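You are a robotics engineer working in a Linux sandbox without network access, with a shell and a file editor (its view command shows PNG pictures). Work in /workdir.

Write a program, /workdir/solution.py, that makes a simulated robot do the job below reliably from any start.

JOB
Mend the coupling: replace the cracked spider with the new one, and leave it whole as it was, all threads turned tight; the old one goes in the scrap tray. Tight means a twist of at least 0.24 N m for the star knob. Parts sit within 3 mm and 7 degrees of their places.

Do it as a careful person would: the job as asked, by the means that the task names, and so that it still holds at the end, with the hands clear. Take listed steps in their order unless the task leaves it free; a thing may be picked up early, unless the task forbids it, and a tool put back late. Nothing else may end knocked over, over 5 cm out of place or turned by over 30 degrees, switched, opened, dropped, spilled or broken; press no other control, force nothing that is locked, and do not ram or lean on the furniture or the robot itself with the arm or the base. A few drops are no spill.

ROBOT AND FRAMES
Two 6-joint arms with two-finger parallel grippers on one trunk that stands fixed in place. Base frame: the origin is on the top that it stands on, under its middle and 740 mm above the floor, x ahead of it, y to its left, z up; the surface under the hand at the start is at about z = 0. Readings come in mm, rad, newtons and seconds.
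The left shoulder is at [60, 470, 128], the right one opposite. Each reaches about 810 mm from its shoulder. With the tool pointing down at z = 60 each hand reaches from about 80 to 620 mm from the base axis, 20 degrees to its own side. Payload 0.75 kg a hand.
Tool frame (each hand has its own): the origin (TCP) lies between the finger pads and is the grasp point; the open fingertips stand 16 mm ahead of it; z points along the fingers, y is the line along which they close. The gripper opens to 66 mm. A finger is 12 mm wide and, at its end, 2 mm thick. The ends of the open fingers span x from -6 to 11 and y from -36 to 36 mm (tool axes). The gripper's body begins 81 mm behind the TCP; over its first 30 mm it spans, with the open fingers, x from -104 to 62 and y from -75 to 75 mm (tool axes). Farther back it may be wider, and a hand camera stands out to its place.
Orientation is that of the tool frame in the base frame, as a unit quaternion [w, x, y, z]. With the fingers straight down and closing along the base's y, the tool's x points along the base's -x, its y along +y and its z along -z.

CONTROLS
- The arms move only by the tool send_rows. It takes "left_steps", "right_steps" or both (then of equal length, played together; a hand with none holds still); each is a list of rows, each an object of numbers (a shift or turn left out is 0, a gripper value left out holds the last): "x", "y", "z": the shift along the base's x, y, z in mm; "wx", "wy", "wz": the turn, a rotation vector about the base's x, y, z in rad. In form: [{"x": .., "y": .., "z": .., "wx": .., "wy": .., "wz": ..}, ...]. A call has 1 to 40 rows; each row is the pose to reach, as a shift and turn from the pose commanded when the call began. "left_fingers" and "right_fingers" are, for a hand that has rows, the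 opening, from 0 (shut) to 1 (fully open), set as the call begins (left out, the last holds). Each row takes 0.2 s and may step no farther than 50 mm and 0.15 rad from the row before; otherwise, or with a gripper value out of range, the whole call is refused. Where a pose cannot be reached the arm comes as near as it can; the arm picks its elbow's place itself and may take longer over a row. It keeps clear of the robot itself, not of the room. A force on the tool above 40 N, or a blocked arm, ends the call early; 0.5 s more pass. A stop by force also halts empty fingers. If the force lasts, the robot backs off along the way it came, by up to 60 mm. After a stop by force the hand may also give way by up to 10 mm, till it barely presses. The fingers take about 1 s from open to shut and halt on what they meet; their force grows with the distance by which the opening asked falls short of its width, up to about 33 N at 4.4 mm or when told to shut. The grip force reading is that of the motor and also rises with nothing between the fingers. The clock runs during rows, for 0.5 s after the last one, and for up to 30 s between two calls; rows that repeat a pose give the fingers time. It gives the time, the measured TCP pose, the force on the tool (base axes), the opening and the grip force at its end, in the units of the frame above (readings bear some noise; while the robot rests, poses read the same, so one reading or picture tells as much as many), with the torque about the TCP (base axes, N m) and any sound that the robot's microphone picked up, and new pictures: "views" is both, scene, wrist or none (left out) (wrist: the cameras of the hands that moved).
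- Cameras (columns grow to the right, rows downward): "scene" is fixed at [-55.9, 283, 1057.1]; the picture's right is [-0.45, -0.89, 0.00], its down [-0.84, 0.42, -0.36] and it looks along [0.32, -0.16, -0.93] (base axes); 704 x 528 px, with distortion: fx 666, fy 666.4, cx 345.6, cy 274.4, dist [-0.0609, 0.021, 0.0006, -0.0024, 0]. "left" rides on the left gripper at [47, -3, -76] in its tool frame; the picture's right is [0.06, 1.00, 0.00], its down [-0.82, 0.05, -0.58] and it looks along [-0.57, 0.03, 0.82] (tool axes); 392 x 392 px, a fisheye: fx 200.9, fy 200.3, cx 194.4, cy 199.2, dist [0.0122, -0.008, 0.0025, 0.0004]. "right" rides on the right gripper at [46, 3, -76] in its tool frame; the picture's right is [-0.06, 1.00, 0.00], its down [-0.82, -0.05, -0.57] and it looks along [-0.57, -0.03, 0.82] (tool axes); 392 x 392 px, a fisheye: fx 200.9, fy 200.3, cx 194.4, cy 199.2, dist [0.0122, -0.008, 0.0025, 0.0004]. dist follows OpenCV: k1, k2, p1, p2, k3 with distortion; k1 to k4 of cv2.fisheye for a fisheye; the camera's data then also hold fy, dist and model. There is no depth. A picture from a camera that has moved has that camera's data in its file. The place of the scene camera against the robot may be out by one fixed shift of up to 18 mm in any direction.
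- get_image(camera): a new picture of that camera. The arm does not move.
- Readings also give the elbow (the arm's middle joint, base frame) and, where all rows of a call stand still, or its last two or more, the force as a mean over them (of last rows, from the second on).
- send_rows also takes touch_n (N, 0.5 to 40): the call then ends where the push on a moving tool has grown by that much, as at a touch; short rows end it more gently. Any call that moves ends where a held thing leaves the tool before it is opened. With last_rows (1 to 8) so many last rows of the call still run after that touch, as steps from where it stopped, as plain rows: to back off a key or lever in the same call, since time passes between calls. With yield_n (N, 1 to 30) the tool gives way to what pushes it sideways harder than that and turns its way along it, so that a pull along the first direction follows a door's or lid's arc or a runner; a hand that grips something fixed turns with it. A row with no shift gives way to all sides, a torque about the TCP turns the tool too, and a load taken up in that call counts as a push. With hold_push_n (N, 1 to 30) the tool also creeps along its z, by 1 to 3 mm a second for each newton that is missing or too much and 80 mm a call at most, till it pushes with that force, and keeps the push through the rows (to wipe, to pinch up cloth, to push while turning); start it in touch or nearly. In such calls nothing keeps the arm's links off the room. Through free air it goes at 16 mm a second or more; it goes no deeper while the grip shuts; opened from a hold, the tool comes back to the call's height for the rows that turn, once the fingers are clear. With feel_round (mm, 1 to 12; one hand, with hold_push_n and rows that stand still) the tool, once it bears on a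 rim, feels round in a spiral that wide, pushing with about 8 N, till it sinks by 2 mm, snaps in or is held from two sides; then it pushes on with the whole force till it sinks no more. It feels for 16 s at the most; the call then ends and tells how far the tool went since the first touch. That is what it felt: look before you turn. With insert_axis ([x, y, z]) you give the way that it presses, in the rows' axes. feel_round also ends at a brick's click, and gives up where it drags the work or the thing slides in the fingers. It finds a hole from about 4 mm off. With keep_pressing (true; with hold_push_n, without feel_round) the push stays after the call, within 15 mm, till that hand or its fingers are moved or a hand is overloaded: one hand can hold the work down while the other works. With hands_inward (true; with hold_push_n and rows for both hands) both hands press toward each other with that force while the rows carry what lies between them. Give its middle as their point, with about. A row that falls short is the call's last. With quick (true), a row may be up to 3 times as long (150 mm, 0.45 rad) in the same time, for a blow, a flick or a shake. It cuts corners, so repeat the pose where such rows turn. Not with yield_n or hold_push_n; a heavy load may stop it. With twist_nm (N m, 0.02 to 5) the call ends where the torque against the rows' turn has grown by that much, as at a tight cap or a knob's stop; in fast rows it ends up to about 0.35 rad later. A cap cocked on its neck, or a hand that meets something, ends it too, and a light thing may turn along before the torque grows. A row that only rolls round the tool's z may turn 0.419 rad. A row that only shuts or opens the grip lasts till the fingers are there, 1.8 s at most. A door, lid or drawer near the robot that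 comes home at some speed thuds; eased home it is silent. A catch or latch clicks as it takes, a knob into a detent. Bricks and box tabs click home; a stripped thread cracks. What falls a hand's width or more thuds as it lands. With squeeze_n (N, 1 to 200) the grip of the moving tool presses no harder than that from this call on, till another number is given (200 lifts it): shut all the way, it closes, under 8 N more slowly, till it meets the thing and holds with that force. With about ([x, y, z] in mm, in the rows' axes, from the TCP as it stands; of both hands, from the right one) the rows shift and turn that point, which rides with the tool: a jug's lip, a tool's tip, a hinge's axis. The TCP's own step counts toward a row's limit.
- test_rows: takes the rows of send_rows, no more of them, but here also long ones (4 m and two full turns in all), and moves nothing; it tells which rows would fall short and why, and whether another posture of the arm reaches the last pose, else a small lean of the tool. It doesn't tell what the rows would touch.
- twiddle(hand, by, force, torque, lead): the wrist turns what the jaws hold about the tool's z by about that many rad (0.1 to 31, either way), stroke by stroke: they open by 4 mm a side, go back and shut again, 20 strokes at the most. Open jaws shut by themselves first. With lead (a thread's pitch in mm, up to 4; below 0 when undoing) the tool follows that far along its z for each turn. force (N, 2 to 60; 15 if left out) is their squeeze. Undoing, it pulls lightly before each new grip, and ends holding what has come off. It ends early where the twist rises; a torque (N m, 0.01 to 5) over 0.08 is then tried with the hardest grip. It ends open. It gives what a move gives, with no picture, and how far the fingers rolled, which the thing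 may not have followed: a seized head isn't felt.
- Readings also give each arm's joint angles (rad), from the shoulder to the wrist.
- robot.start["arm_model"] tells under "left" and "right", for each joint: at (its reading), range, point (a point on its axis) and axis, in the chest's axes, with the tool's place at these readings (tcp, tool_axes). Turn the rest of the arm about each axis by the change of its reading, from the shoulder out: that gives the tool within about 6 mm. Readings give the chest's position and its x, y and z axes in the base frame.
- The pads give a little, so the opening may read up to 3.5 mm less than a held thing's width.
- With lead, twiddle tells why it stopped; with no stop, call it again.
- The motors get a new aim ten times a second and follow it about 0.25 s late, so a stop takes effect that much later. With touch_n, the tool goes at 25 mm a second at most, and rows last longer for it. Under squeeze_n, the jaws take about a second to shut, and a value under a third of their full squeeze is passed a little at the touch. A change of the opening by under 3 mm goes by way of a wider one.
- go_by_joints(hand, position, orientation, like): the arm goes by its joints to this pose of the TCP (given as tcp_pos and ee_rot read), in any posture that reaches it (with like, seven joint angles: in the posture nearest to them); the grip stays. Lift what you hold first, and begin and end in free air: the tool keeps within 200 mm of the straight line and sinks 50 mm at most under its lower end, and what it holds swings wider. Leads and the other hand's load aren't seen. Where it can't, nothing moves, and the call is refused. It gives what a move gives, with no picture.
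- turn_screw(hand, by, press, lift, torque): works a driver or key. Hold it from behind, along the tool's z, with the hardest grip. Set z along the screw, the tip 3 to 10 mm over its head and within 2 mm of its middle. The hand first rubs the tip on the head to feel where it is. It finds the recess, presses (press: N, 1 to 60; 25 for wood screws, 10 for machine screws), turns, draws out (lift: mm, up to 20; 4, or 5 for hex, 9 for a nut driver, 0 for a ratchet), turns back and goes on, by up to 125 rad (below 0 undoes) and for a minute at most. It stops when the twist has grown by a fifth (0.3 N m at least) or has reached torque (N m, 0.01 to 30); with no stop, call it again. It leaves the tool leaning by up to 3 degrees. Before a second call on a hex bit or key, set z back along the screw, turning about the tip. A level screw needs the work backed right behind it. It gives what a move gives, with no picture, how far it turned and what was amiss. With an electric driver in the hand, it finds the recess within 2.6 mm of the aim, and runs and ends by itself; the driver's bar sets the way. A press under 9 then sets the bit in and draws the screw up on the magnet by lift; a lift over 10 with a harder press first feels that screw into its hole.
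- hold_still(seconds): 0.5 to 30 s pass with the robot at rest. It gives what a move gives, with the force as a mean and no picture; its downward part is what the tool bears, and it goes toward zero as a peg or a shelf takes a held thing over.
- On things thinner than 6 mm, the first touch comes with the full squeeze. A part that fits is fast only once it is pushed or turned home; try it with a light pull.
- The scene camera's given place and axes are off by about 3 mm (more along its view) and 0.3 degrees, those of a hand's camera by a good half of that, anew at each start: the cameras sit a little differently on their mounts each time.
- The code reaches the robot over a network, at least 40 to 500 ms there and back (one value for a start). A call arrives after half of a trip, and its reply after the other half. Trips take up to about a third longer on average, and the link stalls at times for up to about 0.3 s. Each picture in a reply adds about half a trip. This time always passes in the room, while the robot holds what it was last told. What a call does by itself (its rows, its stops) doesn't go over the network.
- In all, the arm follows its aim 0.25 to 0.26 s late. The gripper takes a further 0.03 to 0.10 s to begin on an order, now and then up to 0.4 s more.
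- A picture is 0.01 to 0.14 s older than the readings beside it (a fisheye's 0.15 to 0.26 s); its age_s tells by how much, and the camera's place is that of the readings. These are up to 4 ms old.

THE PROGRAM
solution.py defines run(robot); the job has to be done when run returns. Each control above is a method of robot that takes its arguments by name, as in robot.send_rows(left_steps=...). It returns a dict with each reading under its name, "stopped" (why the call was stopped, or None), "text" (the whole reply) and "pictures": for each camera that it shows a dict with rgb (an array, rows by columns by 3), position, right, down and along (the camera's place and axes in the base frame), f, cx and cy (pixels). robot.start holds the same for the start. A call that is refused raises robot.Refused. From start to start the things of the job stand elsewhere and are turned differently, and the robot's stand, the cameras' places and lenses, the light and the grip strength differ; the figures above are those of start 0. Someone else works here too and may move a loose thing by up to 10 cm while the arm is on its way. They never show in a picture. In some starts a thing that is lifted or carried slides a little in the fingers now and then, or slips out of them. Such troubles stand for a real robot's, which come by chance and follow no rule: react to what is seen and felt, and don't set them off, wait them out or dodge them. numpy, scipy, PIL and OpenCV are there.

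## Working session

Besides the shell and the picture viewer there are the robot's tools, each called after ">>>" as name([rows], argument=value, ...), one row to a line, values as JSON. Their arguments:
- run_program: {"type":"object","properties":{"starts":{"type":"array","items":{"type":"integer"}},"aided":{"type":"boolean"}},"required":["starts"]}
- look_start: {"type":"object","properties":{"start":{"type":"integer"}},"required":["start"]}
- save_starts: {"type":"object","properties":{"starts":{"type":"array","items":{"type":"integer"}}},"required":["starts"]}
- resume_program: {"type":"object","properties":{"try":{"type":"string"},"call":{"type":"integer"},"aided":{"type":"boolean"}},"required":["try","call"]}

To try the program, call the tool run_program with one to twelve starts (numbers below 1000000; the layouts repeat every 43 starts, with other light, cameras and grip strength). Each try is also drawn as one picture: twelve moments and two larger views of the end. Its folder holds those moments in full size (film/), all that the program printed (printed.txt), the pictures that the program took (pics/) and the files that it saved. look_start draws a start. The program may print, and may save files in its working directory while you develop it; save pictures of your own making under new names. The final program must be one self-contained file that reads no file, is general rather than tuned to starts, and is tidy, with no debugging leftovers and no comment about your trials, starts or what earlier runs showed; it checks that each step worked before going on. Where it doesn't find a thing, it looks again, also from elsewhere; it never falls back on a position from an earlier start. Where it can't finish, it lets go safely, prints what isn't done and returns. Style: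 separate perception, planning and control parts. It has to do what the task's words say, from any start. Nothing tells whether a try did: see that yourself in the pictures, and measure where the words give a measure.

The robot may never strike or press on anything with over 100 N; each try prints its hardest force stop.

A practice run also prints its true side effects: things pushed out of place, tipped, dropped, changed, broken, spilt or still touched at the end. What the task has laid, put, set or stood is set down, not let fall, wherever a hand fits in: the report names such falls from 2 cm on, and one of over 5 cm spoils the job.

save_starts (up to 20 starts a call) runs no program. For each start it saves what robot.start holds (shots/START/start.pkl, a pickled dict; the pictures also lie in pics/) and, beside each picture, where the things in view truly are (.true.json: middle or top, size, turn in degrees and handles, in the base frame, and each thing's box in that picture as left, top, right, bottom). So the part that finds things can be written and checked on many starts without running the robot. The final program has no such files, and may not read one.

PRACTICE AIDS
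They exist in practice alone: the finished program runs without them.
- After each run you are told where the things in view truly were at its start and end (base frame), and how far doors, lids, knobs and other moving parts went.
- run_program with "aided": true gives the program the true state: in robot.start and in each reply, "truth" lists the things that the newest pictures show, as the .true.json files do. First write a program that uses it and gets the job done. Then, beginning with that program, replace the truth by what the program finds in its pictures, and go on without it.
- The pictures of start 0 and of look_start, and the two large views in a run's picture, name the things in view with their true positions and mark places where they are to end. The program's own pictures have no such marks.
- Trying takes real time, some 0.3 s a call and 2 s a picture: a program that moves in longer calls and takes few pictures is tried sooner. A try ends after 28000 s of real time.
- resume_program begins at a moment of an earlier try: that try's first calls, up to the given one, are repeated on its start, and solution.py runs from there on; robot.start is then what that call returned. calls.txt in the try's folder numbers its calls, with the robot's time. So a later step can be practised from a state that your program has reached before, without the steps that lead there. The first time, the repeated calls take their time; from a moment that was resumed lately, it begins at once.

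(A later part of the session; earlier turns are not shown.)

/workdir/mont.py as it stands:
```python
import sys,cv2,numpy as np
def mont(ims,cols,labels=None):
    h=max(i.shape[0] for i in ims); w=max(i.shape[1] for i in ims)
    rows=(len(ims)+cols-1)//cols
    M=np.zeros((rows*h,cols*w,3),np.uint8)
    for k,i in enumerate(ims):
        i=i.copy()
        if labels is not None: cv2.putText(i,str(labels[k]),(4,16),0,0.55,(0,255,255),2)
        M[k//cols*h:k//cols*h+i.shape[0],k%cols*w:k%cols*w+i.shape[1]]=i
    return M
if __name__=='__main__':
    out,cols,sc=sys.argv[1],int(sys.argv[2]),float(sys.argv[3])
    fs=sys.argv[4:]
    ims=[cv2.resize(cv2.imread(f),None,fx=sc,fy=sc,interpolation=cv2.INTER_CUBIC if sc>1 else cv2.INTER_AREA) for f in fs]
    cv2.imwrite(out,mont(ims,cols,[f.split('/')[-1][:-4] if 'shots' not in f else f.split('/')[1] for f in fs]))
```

```bash
cd /workdir && cat src/g_plan.py src/h_arm.py
```

```text
# ======================================================================================
# Planning: reach, clearance, grips, places to set things down and the ways between them.
# ======================================================================================

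FULL_OPENING = 66.0
ROLL_LIMIT = 160 * DEG
HOVER = 45.0


class Failure(Exception):
    """A step could not be done."""


class Kinematics:
    def __init__(self, model, chest):
        moving = [k for k, axis in enumerate(model["axis"]) if norm(np.array(axis)) > 0.5]
        self.moving, self.rest = moving, np.array(model["at"])[moving]
        self.points = apply(chest, np.array(model["point"])[moving])
        self.axes = unit(np.array(model["axis"])[moving]) @ chest[:3, :3].T
        self.tool = chest @ pose(model["tcp"], Rotation.from_matrix(np.array(model["tool_axes"]).T).as_matrix())
        self.shoulder, elbow, wrist = self.points[[1, 2, 4]]
        self.span = norm(elbow - self.shoulder) + norm(wrist - elbow)
        self.hand_length = norm(self.tool[:3, 3] - wrist)

    def forward(self, joints):
        """The tool's pose and the Jacobian of its nudge."""
        T, points, axes = np.eye(4), [], []
        for point, axis, rotation in zip(self.points, self.axes, turn(self.axes * (joints - self.rest)[:, None])):
            points.append(apply(T, point))
            axes.append(T[:3, :3] @ axis)
            T = T @ pose(point - rotation @ point, rotation)
        T = T @ self.tool
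        return T, np.vstack([np.cross(axes, T[:3, 3] - np.array(points)).T, np.array(axes).T])

    def solve(self, T, joints):
        """The joint angles for a pose, in the posture that `joints` is in."""
        joints, scale = joints.copy(), np.array([1, 1, 1, 200, 200, 200])
        for _ in range(40):
            now, J = self.forward(joints)
            miss, J = difference(T, now) * scale, J * scale[:, None]
            step = np.linalg.solve(J.T @ J + 4 * np.eye(6), J.T @ miss)
            joints += step * min(1, 0.4 / max(np.abs(step).max(), 1e-9))
            if norm(miss) < 0.02:
                break
        return wrap(joints)

    def azimuth(self, position):
        return np.arctan2(position[..., 1] - self.shoulder[1], position[..., 0] - self.shoulder[0])

    def roll(self, T):
        """The wrist's turn from its middle position."""
        return wrap(np.arctan2(-T[..., 0, 1], T[..., 1, 1]) - self.azimuth(T[..., :3, 3]))

    def spare_reach(self, T, rise=0.0):
        """How much farther the arm could stretch, or fold, at this pose raised by `rise`."""
        arm = T[..., :3, 3] + UP * rise - self.hand_length * T[..., :3, 2] - self.shoulder
        return np.minimum(self.span - norm(arm), norm(arm[..., :2]) - 170)


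def hand_points(opening):
    """Points, in the tool frame, on the lower surfaces of the fingers and of the gripper's body."""
    sections = [(16, -2.5, 7.5, 2), (0, -8, 11, 9), (-15, -13, 15, 16), (-31, -19, 20, 23), (-52, -29, 30, 30)]
    fingers = [(x, sign * (opening / 2 + y), z) for z, back, front, thick in sections
               for x in (back, front) for y in (0, thick) for sign in (-1, 1)]
    body = itertools.product(np.linspace(-104, 62, 10), np.linspace(-75, 75, 9), [-81])
    return np.array([*fingers, *body])


def underside(kind):
    """Points, in the part's frame, that outline it from below."""
    return np.vstack([solid.contour(UP * -1e4, 8.0)[0] for solid in kind.solids if solid.z0 < 15])


def spread_out(poses, points):
    """The points, given in a frame, at each of that frame's poses."""
    return np.einsum("...ij,nj->...ni", poses[..., :3, :3], points) + poses[..., None, :3, 3]


def grip_on(kind, yaw=0.0):
    """The tool's pose in the frame of a part that it holds squarely."""
    return tool_pose((0, 0, kind.grip_height), yaw)


def squared(part):
    """The part's pose without its tilt, about its middle."""
    half = part.kind.solids[0].z1 / 2
    return upright(apply(part.pose, UP * half) - UP * half, yaw_of(part.pose))


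class Obstacles:
    """The heights of everything on the bench, but for some parts."""

    def __init__(self, bench, but=()):
        self.height = bench.ground.height.astype(np.float32)
        known = [body for body in bench.bodies() if getattr(body, "state", SEATED) != HELD]
        for body in known:
            self.height[ndimage.binary_dilation(self._cover([cv2.convexHull(body.corners()[:, :2].astype(np.float32))[:, 0]]), iterations=3)] = 0
        self.height[~ndimage.binary_opening(self.height > 0, np.ones((2, 2)))] = 0
        for body, solid in ((body, solid) for body in known if body not in but for solid in body.solids):
            corners = apply(body.pose, solid.corners())
            loops = [apply(body.pose, np.c_[loop, np.full(len(loop), solid.z1)])[:, :2] for loop in (solid.outline, *solid.holes)]
            if tilt_of(body.pose) > 20 * DEG:
                loops = [cv2.convexHull(corners[:, :2].astype(np.float32))[:, 0]]
            self.height = np.maximum(self.height, self._cover(loops) * corners[:, 2].max())
        self.distance = np.array([cv2.distanceTransform((self.height <= max(z - 3, 0)).astype(np.uint8), cv2.DIST_L2, 5)
                                  for z in np.arange(0, CEILING + 2 * LEVEL, LEVEL)]).clip(0, 50) * CELL

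    def _cover(self, loops):
        loops = [np.rint((loop - BENCH_LOW)[:, ::-1] / CELL * 16).astype(np.int32) for loop in loops]
        return cv2.fillPoly(np.zeros(self.height.shape, np.uint8), loops, 1, shift=4) > 0

    def _cells(self, points):
        cells = np.clip(np.rint((points[..., :2] - BENCH_LOW) / CELL).astype(int), 0, np.array(self.height.shape) - 1)
        return cells[..., 0], cells[..., 1]

    def clearance(self, poses, points):
        """At each pose, the least level distance from any of the points to something as high as it."""
        points = spread_out(poses, points)
        level = np.clip(points[..., 2] // LEVEL, 0, len(self.distance) - 1).astype(int)
        return self.distance[(level, *self._cells(points))].min(-1)

    def rise_needed(self, poses, points, margin):
        """How far each pose must be raised for the points to pass over everything within the margin."""
        size = 2 * int(margin / CELL) + 1
        height = cv2.dilate(self.height.astype(np.float32), cv2.getStructuringElement(cv2.MORPH_ELLIPSE, (size, size)))
        points = spread_out(poses, points)
        return (height[self._cells(points)] + margin - points[..., 2]).max(-1)


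def grip_costs(kinematics, obstacles, tools, opening):
    """How awkward each of these poses is for the open hand; inf where it cannot be taken."""
    clearance, spare, roll = obstacles.clearance(tools, hand_points(opening)), kinematics.spare_reach(tools, HOVER + 15), kinematics.roll(tools)
    cost = 6 * np.exp(-clearance / 7) + 2 * np.exp(-np.maximum(spare, 0) / 20) + 0.15 * roll ** 2
    return np.where((clearance > 0) & (spare > 3) & (np.abs(roll) < ROLL_LIMIT), cost, np.inf)


def plan_grip(kinematics, obstacles, part, yaws):
    """The best of these grips on a part that stands on the bench: its cost and its yaw on the part."""
    tools = np.array([squared(part) @ grip_on(part.kind, yaw) for yaw in yaws])
    costs = grip_costs(kinematics, obstacles, tools, open_for(part.kind))
    return costs.min(), yaws[costs.argmin()]


def open_for(kind):
    return min(kind.grip_width + 20, FULL_OPENING)


def plan_spot(bench, part, grip, giver, taker, other):
    """A free place at which the arm `giver`, holding the part by `grip`, can set it down and `taker` can pick
    it up again. Ground that the `other` arm reaches too is kept free for handing things over."""
    kind, obstacles = part.kind, Obstacles(bench, [part])
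    spots = np.array([pose([*xy, 0]) for xy in bench_grid(14.0).reshape(-1, 2)])
    spots = spots[obstacles.clearance(spots, np.zeros((1, 3))) > min(kind.radius, 28) + 8]
    above = spots @ grip_on(kind)
    spots = spots[(giver.spare_reach(above, HOVER + 15) > 3) & (taker.spare_reach(above, HOVER + 15) > 3)]
    poses = (spots[:, None] @ np.array([upright((0, 0, 0), yaw) for yaw in np.arange(12) * 30 * DEG])).reshape(-1, 4, 4)
    if len(poses) == 0:
        return None
    room = obstacles.clearance(poses, underside(kind))
    tools = poses @ inverse(grip)
    cost = grip_costs(giver, obstacles, tools, open_for(kind)) + np.where(room > 8, 8 * np.exp(-room / 16), np.inf)
    cost += norm(poses[:, :2, 3] - bench.fixture.pose[:2, 3]) / 200
    if taker is giver:
        cost += 1.5 * np.clip(other.spare_reach(tools, HOVER) / 60 + 1, 0, 1)
    else:
        cost += np.min([grip_costs(taker, obstacles, poses @ grip_on(kind, yaw), open_for(kind)) for yaw in kind.grip_yaws], 0)
    TRACE('spot', part.name, cost.min(), poses[cost.argmin(), :2, 3], room[cost.argmin()], giver.roll(tools[cost.argmin()]) / DEG)
    return poses[cost.argmin()] if np.isfinite(cost.min()) else None


def plan_route(kinematics, obstacles, start, goal, points, margin=14.0):
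    """Poses from start to goal that keep the points clear of everything, and are no higher than they must be."""
    first, last = start[:3, 3], goal[:3, 3]
    rolls = kinematics.roll(start), kinematics.roll(goal)
    leans = [turn_vector(tool_pose(first, tool_yaw(T))[:3, :3].T @ T[:3, :3]) for T in (start, goal)]
    detours = [np.r_[heading(angle) * length, 0] for length in (60, 130) for angle in np.arange(8) * 45 * DEG]
    best = np.inf, None
    for via in (first + last) / 2 + np.array([np.zeros(3), *detours * int(norm(last - first) > 60)]):
        length = norm(via - first) + norm(last - via)
        swing = abs(rolls[1] - rolls[0]) + abs(wrap(kinematics.azimuth(last) - kinematics.azimuth(first)))
        shares = np.linspace(0, 1, 2 + int(max(length / 20, swing / 0.12)))
        places = np.array([np.interp(shares, (0, 0.5, 1), column) for column in zip(first, via, last)]).T
        poses = np.array([tool_pose(place, kinematics.azimuth(place) + np.interp(share, (0, 1), rolls))
                          @ pose(rotation=turn(leans[0] * (1 - share) + leans[1] * share)) for place, share in zip(places, shares)])
        needed = ndimage.maximum_filter1d(places[:, 2] + np.maximum(obstacles.rise_needed(poses, points, margin), 0), 2)
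        needed = np.minimum(np.maximum.accumulate(needed), np.maximum.accumulate(needed[::-1])[::-1])
        wrists = places - kinematics.hand_length * poses[:, :3, 2] - kinematics.shoulder
        highest = places[:, 2] - wrists[:, 2] + np.sqrt(np.maximum((kinematics.span - 3) ** 2 - norm(wrists[:, :2]) ** 2, 0))
        poses[:, 2, 3] = np.minimum(needed, np.maximum(highest, places[:, 2]))
        short = np.maximum(needed - poses[:, 2, 3], 0).mean() + np.maximum(-kinematics.spare_reach(poses), 0).max()
        cost = length + 1.5 * poses[:, 2, 3].max() + 200 * short
        if cost < best[0]:
            best = cost, poses, short
    TRACE('route', first, last, len(best[1]), best[1][:, 2, 3].max(), best[2])
    return [*best[1], goal]


# ======================================================================================
# Control, part 1: the motions of one arm.
# ======================================================================================

ROW_SHIFT, ROW_TURN, ROW_ROLL = 30.0, 0.14, 0.41
FRICTION = np.array([4.0, 12.5, 9.0, 8.0, 4.0, 4.5]) / 1000   # how far each joint trails its command
DROOP = 2.4e-5                                                # of a joint under gravity, for each mm of its lever


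class Mishap(Failure):
    """A step went wrong in a way that another try may put right."""


@dataclass
class Shot:
    picture: dict
    reading: np.ndarray
    joints: np.ndarray
    width: float


def line(start, end, shift=ROW_SHIFT, angle=ROW_TURN):
    step = difference(end, start)
    count = max(1, int(np.ceil(max(norm(step[:3]) / shift, norm(step[3:]) / angle) - 1e-6)))
    return [nudged(start, step * (k + 1) / count) for k in range(count)]


class Arm:
    """Goals and `aim` are true poses of the tool; `command` and `reading` are in the robot's own, slightly wrong, terms."""

    def __init__(self, robot, side):
        start = robot.start
        self.robot, self.side = robot, side
        self.kinematics = Kinematics(start["arm_model"][side], pose(start["chest position"], np.array(start["chest axes"]).T))
        self.calibration = Calibration(self.kinematics)
        self.read(start)
        self.command = self.aim = tool_pose(self.reading[:3, 3], tool_yaw(self.reading))
        self.trim, self.lag = np.zeros(6), np.zeros(6)
        self.mount = self.stated_mount = inverse(self.reading) @ View(start["pictures"][side]).pose
        self.part, self.grip, self.resting = None, None, False

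    def read(self, reply):
        w, x, y, z = reply[self.side + "_ee_rot"]
        self.reading = pose(reply[self.side + "_tcp_pos"], Rotation.from_quat([x, y, z, w]).as_matrix())
        self.joints = np.array(reply[self.side + "_joint angles"])[self.kinematics.moving]
        self.width = reply[self.side + "_width"]
        self.force = np.array(reply[self.side + "_wrist_force"])
        self.twist = reply[self.side + "_torque"][2]
        self.reply = reply

    @property
    def tool(self):
        return nudged(self.reading, self.calibration.predict(self.joints)[0])

    def shot(self):
        self.play([self.command], views="wrist")
        picture = self.reply["pictures"][self.side]
        self.reading = pose(self.reading[:3, 3], View(picture).pose[:3, :3] @ self.stated_mount[:3, :3].T)
        return Shot(picture, self.reading, self.joints, self.width)

    def play(self, poses, opening=None, may_stop=False, **options):
        """Send commanded poses as rows. Returns why the call was stopped, where that is allowed."""
        if opening is not None:
            options[self.side + "_fingers"] = float(np.clip(opening / FULL_OPENING, 0, 1))
        self.resting = False
        for first in range(0, len(poses), 40):
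            chunk = poses[first:first + 40]
            rows = [dict(zip(("x", "y", "z", "wx", "wy", "wz"), map(float, difference(T, self.command)))) for T in chunk]
            self.read(self.robot.send_rows(**{self.side + "_steps": rows}, **options))
            stopped = self.reply["stopped"]
            self.command = self.reading if stopped else chunk[-1]
            if stopped:
                self.aim = self.tool
                if not may_stop:
                    raise Mishap(f"the {self.side} arm was stopped: {stopped}")
                return stopped
        return None

    def resync(self):
        """Make sure of the commanded pose by giving it outright. Only in free air."""
        x, y, z, w = map(float, Rotation.from_matrix(self.command[:3, :3]).as_quat())
        self.read(self.robot.go_by_joints(hand=self.side, position=self.command[:3, 3].tolist(), orientation=[w, x, y, z]))

    def joints_for(self, goal):
        """The joint readings at which the tool is truly at goal."""
        joints = self.kinematics.solve(goal, self.joints)
        return self.kinematics.solve(nudged(goal, -self.calibration.predict(joints)[0]), joints)

    def command_for(self, joints):
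        return self.kinematics.forward(joints + self.trim + DROOP * self.kinematics.forward(joints)[1][2])[0]

    def follow(self, path, opening=None):
        """Go along true poses through free air."""
        if norm(difference(path[-1], self.aim)[:2]) > 60:
            self.trim = np.zeros(6)
        first = difference(self.command, self.tool)
        last = difference(self.command_for(self.joints_for(path[-1])), path[-1])
        rows = [self.command]
        for share, T in zip(np.linspace(0, 1, len(path) + 1)[1:], path):
            rows += line(rows[-1], nudged(T, first * (1 - share) + last * share))
        self.aim, self.lag = path[-1], np.zeros(6)
        self.play(rows[1:], opening)

    def settle(self, goal, tolerance=0.5, tries=4, rise=7.0):
        """Come down on goal from a little above. Each joint arrives from the side from which a further
        descent will drive it, so its friction always lags alike and can be aimed off."""
        joints = self.joints_for(goal)
        J = self.kinematics.forward(joints)[1]
        sinking = np.linalg.solve(J, [0, 0, -1, 0, 0, 0])
        sense = np.where(np.abs(sinking) > 2e-4, np.sign(sinking), 1.0)
        sense[3] = -sense[0] * np.sign(J[:3, 0] @ J[:3, 3])
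        run_up = sense * np.maximum(np.abs(sinking) * rise, 2.4 * FRICTION)
        self.aim, self.lag = goal, sense * FRICTION
        for _ in range(tries):
            rows = [self.command_for(joints + self.lag - run_up * share) for share in (1, 1, 0.55, 0.25, 0.08, 0, 0)]
            self.play(line(self.command, rows[0], 12.0) + rows[1:])
            miss = difference(goal, self.tool)
            TRACE('settle', miss[:3], miss[3:] / DEG, self.trim * 1000)
            if norm(miss[:2]) < tolerance and abs(miss[2]) < 1.5 + tolerance and norm(miss[3:]) < (0.4 + 0.5 * tolerance) * DEG:
                return True
            self.trim = np.clip(self.trim + 0.8 * np.linalg.solve(J, miss), -0.035, 0.035)
        return False

    def glide(self, shift, step=3.0, **options):
        """Shift the aim along a straight line, leading each joint by its friction."""
        goal = shifted(self.aim, shift)
        way = [self.joints_for(T) for T in (self.aim, *line(self.aim, goal, step))]
        moves = way[-1] - way[0]
        self.lag = np.where(np.abs(moves) > 2e-4 * norm(np.array(shift)), np.sign(moves) * FRICTION, self.lag)
        rows = [self.command_for(joints + self.lag) for joints in way]
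        self.aim = goal
        return self.play(line(self.command, rows[0]) + rows[1:], **options)

    def sink(self, depth, push=4.0):
        """Go straight down by up to `depth`. Returns whether the tool came to bear on something first."""
        behind = self.tool[2, 3] - self.aim[2, 3]
        for step in np.diff(np.linspace(0, depth, 1 + int(np.ceil(depth / 3.5)))):
            stopped = self.glide(-UP * step, 1.8, may_stop=True)
            TRACE('  sink', self.tool[:3, 3], difference(self.tool, self.aim)[:3], self.force)
            if stopped or self.tool[2, 3] - self.aim[2, 3] - behind > push:
                return True
        return False

    def set_fingers(self, opening):
        self.play([self.command] * 2, opening)

    def roll(self, angle, step=ROW_ROLL, opening=None, wait=0, **options):
        """Turn the wrist alone, anticlockwise seen from above, after `wait` rows for the fingers."""
        count = max(1, int(np.ceil(abs(angle) / step)))
        shares = [0] * wait + [(k + 1) / count for k in range(count)]
        self.aim = self.aim @ upright((0, 0, 0), -angle)
        return self.play([self.command @ upright((0, 0, 0), -angle * share) for share in shares], opening, **options)
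```

```bash
cd /workdir && cat src/i_job.py exp5.py devhook.py build.py dev.py
```

```text
# ======================================================================================
# Control, part 2: looking, picking up, setting down and fitting.
# ======================================================================================

REST = (230.0, 440.0, 290.0)
LOOKOUTS = [((200, 300, 280), 0), ((170, 170, 260), -40), ((230, 170, 250), -95), ((170, 190, 260), 80)]


def mirrored(arm, position, yaw=0.0):
    """A pose given for the left arm, on this arm's side."""
    sign = np.sign(arm.kinematics.shoulder[1])
    return tool_pose(np.multiply(position, (1, sign, 1)), sign * yaw * DEG)


def hand_view(arm, shot):
    view = View(shot.picture)
    tool = nudged(shot.reading, arm.calibration.predict(shot.joints)[0])
    view.pose = tool @ arm.mount
    hide_hand(view, tool, shot.width)
    return view


class Worker:
    def __init__(self, robot):
        self.robot, self.bench = robot, None
        self.arms = [Arm(robot, side) for side in ("left", "right")]

    def other(self, arm):
        return self.arms[arm is self.arms[0]]

    # ---- looking ----

    def survey(self):
        """Look over the bench with all cameras, and find the fixture, the new spider and the tray."""
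        for arm in self.arms:
            arm.follow([mirrored(arm, REST)], FULL_OPENING)
        shots = []
        for arm in self.arms:
            arm.resync()
            own = []
            for position, yaw in LOOKOUTS:
                arm.follow([mirrored(arm, position, yaw)])
                own.append(arm.shot())
            arm.follow([mirrored(arm, REST)])
            arm.resting = True
            arm.mount, quality = true_mount([(View(shot.picture), shot.width) for shot in own], arm.stated_mount)
            TRACE('mount', quality, (arm.mount - arm.stated_mount)[:3, 3])
            shots += [(arm, shot) for shot in own]
        fixture = sight_fixture([hand_view(arm, shot) for arm, shot in shots])
        if fixture is None:
            raise Failure("the coupling was not found")
        TRACE('F', fixture[:3, 3], yaw_of(fixture) / DEG)
        self.bench = Bench(fixture)
        for arm, shot in shots:
            self.learn(arm, shot)
        views = [hand_view(arm, shot) for arm, shot in shots] + self.overview()
        for view in views:
            self.bench.ground.carve(view)
        for part in (self.bench.new_spider, self.bench.tray):
            if not self.bench.search(views, part):
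                self.hunt(part)

    def overview(self):
        """The scene camera's view, if the fixture shows well enough in it to put its pose right."""
        view = View(self.robot.get_image(camera="scene")["pictures"]["scene"])
        found = self.bench.register(view, self.bench.fixture.pose[:3, 3], np.diag(np.square([8, 8, 8, 0.003, 0.003, 0.015])))
        if found:
            view.pose = found[0] @ view.pose
        return [view] if found else []

    def learn(self, arm, shot):
        """Calibrate the arm on what this shot shows of the fixture."""
        error, covariance = arm.calibration.predict(shot.joints)
        tool = nudged(shot.reading, error)
        if arm.part:
            arm.part.pose = tool @ arm.grip
        found = self.bench.register(hand_view(arm, shot), tool[:3, 3], covariance)
        if found:
            arm.calibration.add(shot.joints, difference(found[0] @ tool, shot.reading), found[1].information)

    def look(self, arm):
        """Take a picture, and learn from it where the hand is and how it holds its part."""
        shot = arm.shot()
        self.learn(arm, shot)
        view = hand_view(arm, shot)
        self.bench.ground.carve(view)
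        if arm.part:
            self.check_grip(arm, view)
        return view

    def check_grip(self, arm, view, fresh=False):
        part, tool = arm.part, arm.tool
        if abs(arm.width - part.kind.grip_width) > 7:
            part.state, arm.part = LOST, None
            raise Mishap(f"the {part.name} is not in the fingers")
        part.pose = tool @ arm.grip
        axes = linalg.block_diag(tool[:3, :3], tool[:3, :3])
        firm, loose = (fit_body(view, part, axes @ np.diag(np.square(spread)) @ axes.T, self.bench.bodies([part]), pivot=tool[:3, 3], **options)
                       for spread, options in (([0.15, 0.15, 0.15, 0.004, 0.004, 0.004], dict(reaches=(3, 2, 2))),
                                               ([2.5, 0.4, 2.5, 0.02, 0.08, 0.03], dict(search=9))))
        fit = loose if loose.count > firm.count * (1.0 if fresh else 1.15) else firm
        part.pose, arm.grip = fit.pose, inverse(tool) @ fit.pose
        TRACE('grip', part.name, firm.count, loose.count, fit.support, arm.grip[:3, 3], arm.grip[:2, 2] / DEG, tool_yaw(inverse(arm.grip)) / DEG, arm.width)

    def hunt(self, part):
        """Find a part that is not where it was, from as many sides as it takes."""
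        part.state = LOST
        for arm in sorted(self.arms, key=lambda arm: arm.resting):
            for position, yaw in LOOKOUTS:
                self.travel(arm, mirrored(arm, position, yaw))
                if self.bench.search([self.look(arm)], part):
                    return
        raise Failure(f"the {part.name} was not found")

    def sight(self, arm, part):
        """Measure a part from where the hand is now. Returns how far it is from where it was thought to be."""
        before, view = part.pose, self.look(arm)
        if not self.bench.track(view, part) and not (part.state == LOOSE and self.bench.search([view], part)):
            part.state = LOST if part.state == LOOSE else part.state
            raise Mishap(f"the {part.name} is not where it was")
        return norm(part.position - before[:3, 3]) + part.kind.radius * abs(wrap(yaw_of(part.pose) - yaw_of(before)))

    # ---- moving ----

    def travel(self, arm, goal, opening=None):
        if not self.other(arm).resting:
            self.rest(self.other(arm))
        self.route(arm, goal, opening)

    def route(self, arm, goal, opening=None):
        points = hand_points(max(arm.width, opening or 0))
        if arm.part:
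            points = np.vstack([points, apply(arm.grip, underside(arm.part.kind))])
        arm.follow(plan_route(arm.kinematics, Obstacles(self.bench), arm.tool, goal, points), opening)

    def rest(self, arm):
        self.route(arm, mirrored(arm, REST))
        arm.resting = True

    def nearest_arm(self, position):
        return max(self.arms, key=lambda arm: arm.kinematics.spare_reach(tool_pose(position, 0)))

    def along_bridge(self, arm):
        """The tool's yaw for all work at the coupling's axis: its fingers then keep well away from the posts."""
        fixture = self.bench.fixture.pose
        azimuth = arm.kinematics.azimuth(fixture[:3, 3])
        return azimuth + wrap(yaw_of(fixture) - azimuth, np.pi)

    # ---- handling ----

    def reach_for(self, arm, part, yaw):
        """Bring the open fingers round a part, following it by eye."""
        kind = part.kind

        def grip(rise=0.0):
            return shifted(squared(part) @ grip_on(kind, yaw), UP * rise)

        self.travel(arm, grip(HOVER), open_for(kind))
        if self.sight(arm, part) > 15:
            raise Mishap(f"the {part.name} has been moved")
        clear = kind.solids[0].z1 - kind.grip_height + 16 + 6
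        arm.settle(grip(clear), 1.5, 3)
        if self.sight(arm, part) > 8:
            raise Mishap(f"the {part.name} has been moved")
        for _ in range(3):
            arm.settle(grip(), 0.6)
            if self.sight(arm, part) > 8:
                raise Mishap(f"the {part.name} has been moved")
            miss = difference(grip(), arm.tool)
            TRACE('at grip', miss[:3], miss[3:] / DEG)
            if norm(miss[:2]) < 0.9 and abs(miss[2]) < 2.5:
                break

    def clasp(self, arm, part):
        grip = inverse(arm.tool) @ part.pose
        arm.play([arm.command] * 5, 0)
        TRACE('clasp', part.name, arm.width, arm.force)
        if abs(arm.width - part.kind.grip_width) > 4:
            arm.set_fingers(open_for(part.kind))
            raise Mishap(f"the fingers did not close rightly on the {part.name}")
        grip[1, 3] -= apply(grip, UP * (part.kind.grip_height - 14))[1]
        arm.grip, arm.aim = grip, arm.tool

    def lift(self, arm, part, height):
        arm.part, part.state = part, HELD
        arm.glide(UP * height)
        TRACE('lifted', difference(arm.tool, arm.aim)[:3], arm.force)
        shot = arm.shot()
        self.learn(arm, shot)
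        self.check_grip(arm, hand_view(arm, shot), fresh=True)

    def pick_up(self, arm, part, yaw):
        height = part.kind.entry + 10 if part.state == SEATED else 20
        self.reach_for(arm, part, yaw)
        self.clasp(arm, part)
        self.lift(arm, part, height)

    def let_go(self, arm, state):
        part, arm.part = arm.part, None
        part.pose, part.state = arm.tool @ arm.grip, state
        arm.aim = arm.tool
        arm.glide(UP * 0.01, opening=None)
        arm.play([arm.command] * 3, min(part.kind.grip_width + 14, FULL_OPENING))

    def set_down(self, arm, place):
        """Stand the held part at this place, and see that it stands."""
        part = arm.part
        self.travel(arm, shifted(place @ inverse(arm.grip), UP * HOVER))
        odd = self.bench.unexpected(self.look(arm), Part(part.name, part.kind, place))
        if len(odd):
            self.bench.ground.block(odd)
            raise Mishap(f"the place for the {part.name} is not free")
        arm.settle(shifted(place @ inverse(arm.grip), UP * 7), 2.5, 2)
        arm.sink(14, 3.0)
        self.let_go(arm, LOOSE)
        part.pose = levelled(part.pose, place[2, 3])
        arm.glide(UP * HOVER, 6.0)
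        self.sight(arm, part)

    def park(self, arm, taker=None):
        place = plan_spot(self.bench, arm.part, arm.grip, arm.kinematics, (taker or arm).kinematics, self.other(arm).kinematics)
        if place is None:
            raise Failure(f"there is no free place for the {arm.part.name}")
        self.set_down(arm, place)

    def fetch(self, arm, part, yaws):
        """Get a loose part into this hand by one of these grips, with the other arm's help if it lies too far."""
        for _ in range(4):
            if part.state == LOST:
                self.hunt(part)
            if arm.part is part:
                return
            helper = self.other(arm)
            if helper.part is not part:
                obstacles = Obstacles(self.bench, [part])
                cost, yaw = plan_grip(arm.kinematics, obstacles, part, yaws)
                helper_cost, helper_yaw = plan_grip(helper.kinematics, obstacles, part, part.kind.grip_yaws)
                TRACE('fetch', part.name, cost, helper_cost)
                if not np.isfinite(min(cost, helper_cost)):
                    raise Failure(f"neither hand can get at the {part.name}")
                if cost < helper_cost + 3:
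                    return self.pick_up(arm, part, yaw)
                self.pick_up(helper, part, helper_yaw)
            self.park(helper, arm)

    def offer(self, arm, seat, yaw, depth=0.0):
        """Line the held part up over its seat, the tool turned near to `yaw`, and lower it.
        Returns how far above the seat it came to bear."""
        part, kind = arm.part, arm.part.kind

        def goal(rise):
            tool = seat @ inverse(arm.grip)
            extra = wrap(tool_yaw(tool) - yaw)
            return shifted(seat @ upright((0, 0, 0), wrap(extra, kind.symmetry) - extra) @ inverse(arm.grip), UP * rise)

        self.travel(arm, goal(kind.entry + 22))
        self.look(arm)
        for _ in range(3):
            arm.settle(goal(kind.entry + 4), 0.4, 5)
            self.look(arm)
            miss = difference(goal(kind.entry + 4), arm.tool)
            TRACE('over seat', miss[:3], miss[3:] / DEG)
            if norm(miss[:2]) < 0.5 and norm(miss[3:]) < 0.8 * DEG:
                break
        arm.aim = shifted(goal(kind.entry + 4), UP * 0)
        arm.sink(kind.entry + 4 + 8)
        height = (arm.tool @ arm.grip)[2, 3] - seat[2, 3]
        TRACE('offered', part.name, height)
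        return height
def tr(w,a,name):
    for t in a.reply.get('truth',[]) or []:
        if t['name']==name and 'centre' in t: TRACE('   TRUTH',name,t['centre'],t['yaw'],t['tilt'],t['foot_top_z'])
def unscrew(w,knob):
    arm=w.nearest_arm(knob.position+UP*60); az=arm.kinematics.azimuth(knob.position)
    r0=wrap(yaw_of(knob.pose)-az+128*DEG,60*DEG)-128*DEG; yaw=az+r0-yaw_of(knob.pose)
    w.reach_for(arm,knob,yaw); at=knob.position.copy(); turned=0
    for i in range(12):
        w.clasp(arm,knob); stroke=ROLL_LIMIT-arm.kinematics.roll(arm.tool)
        if i==0:
            for k in range(6): arm.roll(0.03); TRACE('break',arm.twist,arm.joints[-1])
            stroke-=.18; turned+=.18
        arm.roll(stroke); turned+=stroke; foot=KNOB.seat_height+PITCH*turned/2/np.pi; TRACE('stroke',i,foot,arm.tool[:3,3],arm.twist,arm.force)
        if foot>THREAD_START-1.5:
            z=arm.tool[2,3]; arm.aim=arm.tool; arm.glide(UP*8,4); TRACE('pull',arm.tool[2,3]-z,arm.force)
            if arm.tool[2,3]-z>4: w.lift(arm,knob,14); return arm
            arm.glide(-UP*8,4)
        arm.roll(-300*DEG,opening=46,wait=2)
        knob.pose=upright([*at[:2],foot],tool_yaw(arm.tool)); G=knob.pose@grip_on(KNOB); miss=difference(G,arm.tool); TRACE('back',miss[:3])
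        if norm(miss[:2])>1.5 or abs(miss[2])>2.5: arm.settle(G,1,2)
def screw(w,knob,at):
    seat=w.bench.seat(KNOB,at); arm=w.nearest_arm(seat[:3,3]+UP*60); az=arm.kinematics.azimuth(seat[:3,3])
    w.fetch(arm,knob,KNOB.grip_yaws); seat=upright(seat[:3,3],az+150*DEG); 
    g=arm.grip; arm.grip=pose(g[:3,3],inverse(tool_pose((0,0,0),tool_yaw(inverse(g))))[:3,:3]); 
    seat=upright(seat[:3,3],az+150*DEG-tool_yaw(inverse(arm.grip)))
    h=w.offer(arm,seat,az+150*DEG); arm.shot(); tr(w,arm,'star knob')
    if h>11: raise Failure('knob not on')
    turned=0
    for i in range(12):
        stroke=ROLL_LIMIT+arm.kinematics.roll(arm.tool)
        st=arm.roll(-stroke,0.41 if i<5 else .12,twist_nm=0.15,may_stop=True); TRACE('stroke',i,arm.tool[:3,3],arm.twist,arm.force,arm.joints[-1],st); arm.shot(); tr(w,arm,'star knob')
        if st:
            for k in range(12):
                arm.roll(-.015); TRACE('tight',arm.twist,arm.joints[-1],arm.width)
                if abs(arm.twist)>.45: break
            arm.shot(); tr(w,arm,'star knob'); arm.roll(.03); arm.part=None; knob.state=SEATED; knob.pose=upright(seat[:3,3],tool_yaw(arm.tool)); arm.set_fingers(50); arm.aim=arm.tool; arm.glide(UP*40,6); w.look(arm); tr(w,arm,'star knob'); return
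        arm.part=None; knob.state=SEATED
        arm.roll(300*DEG,opening=46,wait=2)
        knob.pose=upright([*seat[:2,3],THREAD_START-i],tool_yaw(arm.tool)); arm.settle(knob.pose@grip_on(KNOB),1,2)
        w.clasp(arm,knob)
def run(robot):
    import traceback
    robot=Spy(robot); w=Worker(robot)
    try:
        w.survey(); b=w.bench
        for k in b.knobs: w.park(unscrew(w,k))
        arm=w.nearest_arm(b.bridge.position); yaw=w.along_bridge(arm); gy=yaw-yaw_of(b.fixture.pose)
        for p in (b.bridge,b.hub):
            w.pick_up(arm,p,gy); w.park(arm); tr(w,arm,'cracked spider')
        w.travel(arm,tool_pose(b.old_spider.position+UP*90,yaw)); v=w.look(arm); f=b.match(v,b.old_spider,b.old_spider.pose,[1.5,1.5,5,.15,.15,.1],6); b.old_spider.seen_at(f.pose)
        w.pick_up(arm,b.old_spider,gy); w.park(arm)
        w.travel(arm,tool_pose(b.seat(HUB)[:3,3]+UP*75,yaw)); d,s=b.sight_jaws(w.look(arm)); TRACE('jaw',d/DEG,s)
        d=round(d/60/DEG)*60*DEG; b.jaws=Body(LOWER_JAWS,b.seat(NEW_SPIDER)@upright((0,0,0),d)); b.hub.pose=b.hub.pose@upright((0,0,0),d)
        for p,n in ((b.new_spider,'new spider'),(b.hub,'upper hub'),(b.bridge,'bearing bridge')):
            seat=b.seat(p.kind); w.fetch(arm,p,yaw-yaw_of(seat)+np.arange(0,6.2,p.kind.symmetry)); tr(w,arm,n)
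            h=w.offer(arm,seat,yaw); arm.shot(); tr(w,arm,n); w.let_go(arm,SEATED); arm.glide(UP*40,6); w.sight(arm,p); tr(w,arm,n)
            if h>2.5: raise Failure('stuck')
        for k,at in zip(b.knobs,POSTS): screw(w,k,at)
        for a in w.arms: w.rest(a)
    except Exception:
        TRACE(traceback.format_exc()); print(traceback.format_exc()[-200:])

import pickle,time
np.set_printoptions(precision=2,suppress=True,linewidth=200)
OUT=open('trace.txt','w',buffering=1)
def TRACE(*a): print(f'[{len(LOG)}]',*[round(x,2) if isinstance(x,float) else x for x in a],file=OUT)
LOG=[]
class Spy:
    def __init__(s,robot): s.r=robot; s.start=robot.start; s.Refused=robot.Refused; s.f=open('log.pkl','wb'); pickle.dump(robot.start,s.f)
    def __getattr__(s,n):
        def call(**k):
            r=getattr(s.r,n)(**k); LOG.append(n); pickle.dump((n,k,r),s.f); s.f.flush()
            if r.get('stopped') or n not in('send_rows','get_image') or 'sound' in r.get('text','') or 'heard' in r.get('text',''):
                TRACE(n,{a:b for a,b in k.items() if 'steps' not in a},' | '.join(l for l in r['text'].split('\n') if not l.startswith(('left_','right_','chest','left j','right j'))))
            return r
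        return call
import glob,sys
parts=[open(f).read() for f in sorted(glob.glob('/workdir/src/*.py'))]
if len(sys.argv)>1: parts+= [open('/workdir/devhook.py').read()]+[open(a).read() for a in sys.argv[1:] if a!='-']
open('/workdir/solution.py','w').write(''.join(parts))
import pickle,sys,glob,json,time,os
for _f in sorted(glob.glob('/workdir/src/*.py')): exec(compile(open(_f).read(),_f,'exec'))
np.set_printoptions(precision=2,suppress=True,linewidth=200)
from mont import mont
def draw(view,bodies,sc=3,others=(),edges=True):
    im=cv2.resize(view.rgb[...,::-1].astype(np.uint8),None,fx=sc,fy=sc,interpolation=cv2.INTER_CUBIC)
    m=cv2.resize(view.open.astype(np.uint8),None,fx=sc,fy=sc,interpolation=cv2.INTER_NEAREST)
    cs,_=cv2.findContours(m,cv2.RETR_LIST,cv2.CHAIN_APPROX_NONE); cv2.drawContours(im,cs,-1,(255,0,255),1)
    for b in bodies:
        o=outline_of(view,b,[x for x in list(bodies)+list(others) if x is not b])
        if len(o.points)==0: continue
        px,ac=o.in_picture(view,b.pose); off,w=find_edges(view,px,ac,o.steps,2)
        for p,f,ww in zip(px,off,w):
            c=(0,255,0) if ww>0.3 and abs(f)<1 else (0,0,255)
            q=np.rint((p+0.5)*sc-0.5).astype(int); im[max(q[1],0):q[1]+2,max(q[0],0):q[0]+2]=c
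    return im
def loadpic(path):
    p=json.load(open(path[:-4]+'.json')); p['rgb']=cv2.imread(path)[...,::-1]; return p
def loadlog(d):
    f=open(glob.glob(f'/workdir/runs/{d}*')[0]+'/log.pkl','rb'); out=[]
    try:
        while True: out.append(pickle.load(f))
    except (EOFError,pickle.UnpicklingError): pass
    return out
def TRACE(*a): print(*[round(x,2) if isinstance(x,float) else x for x in a])
```

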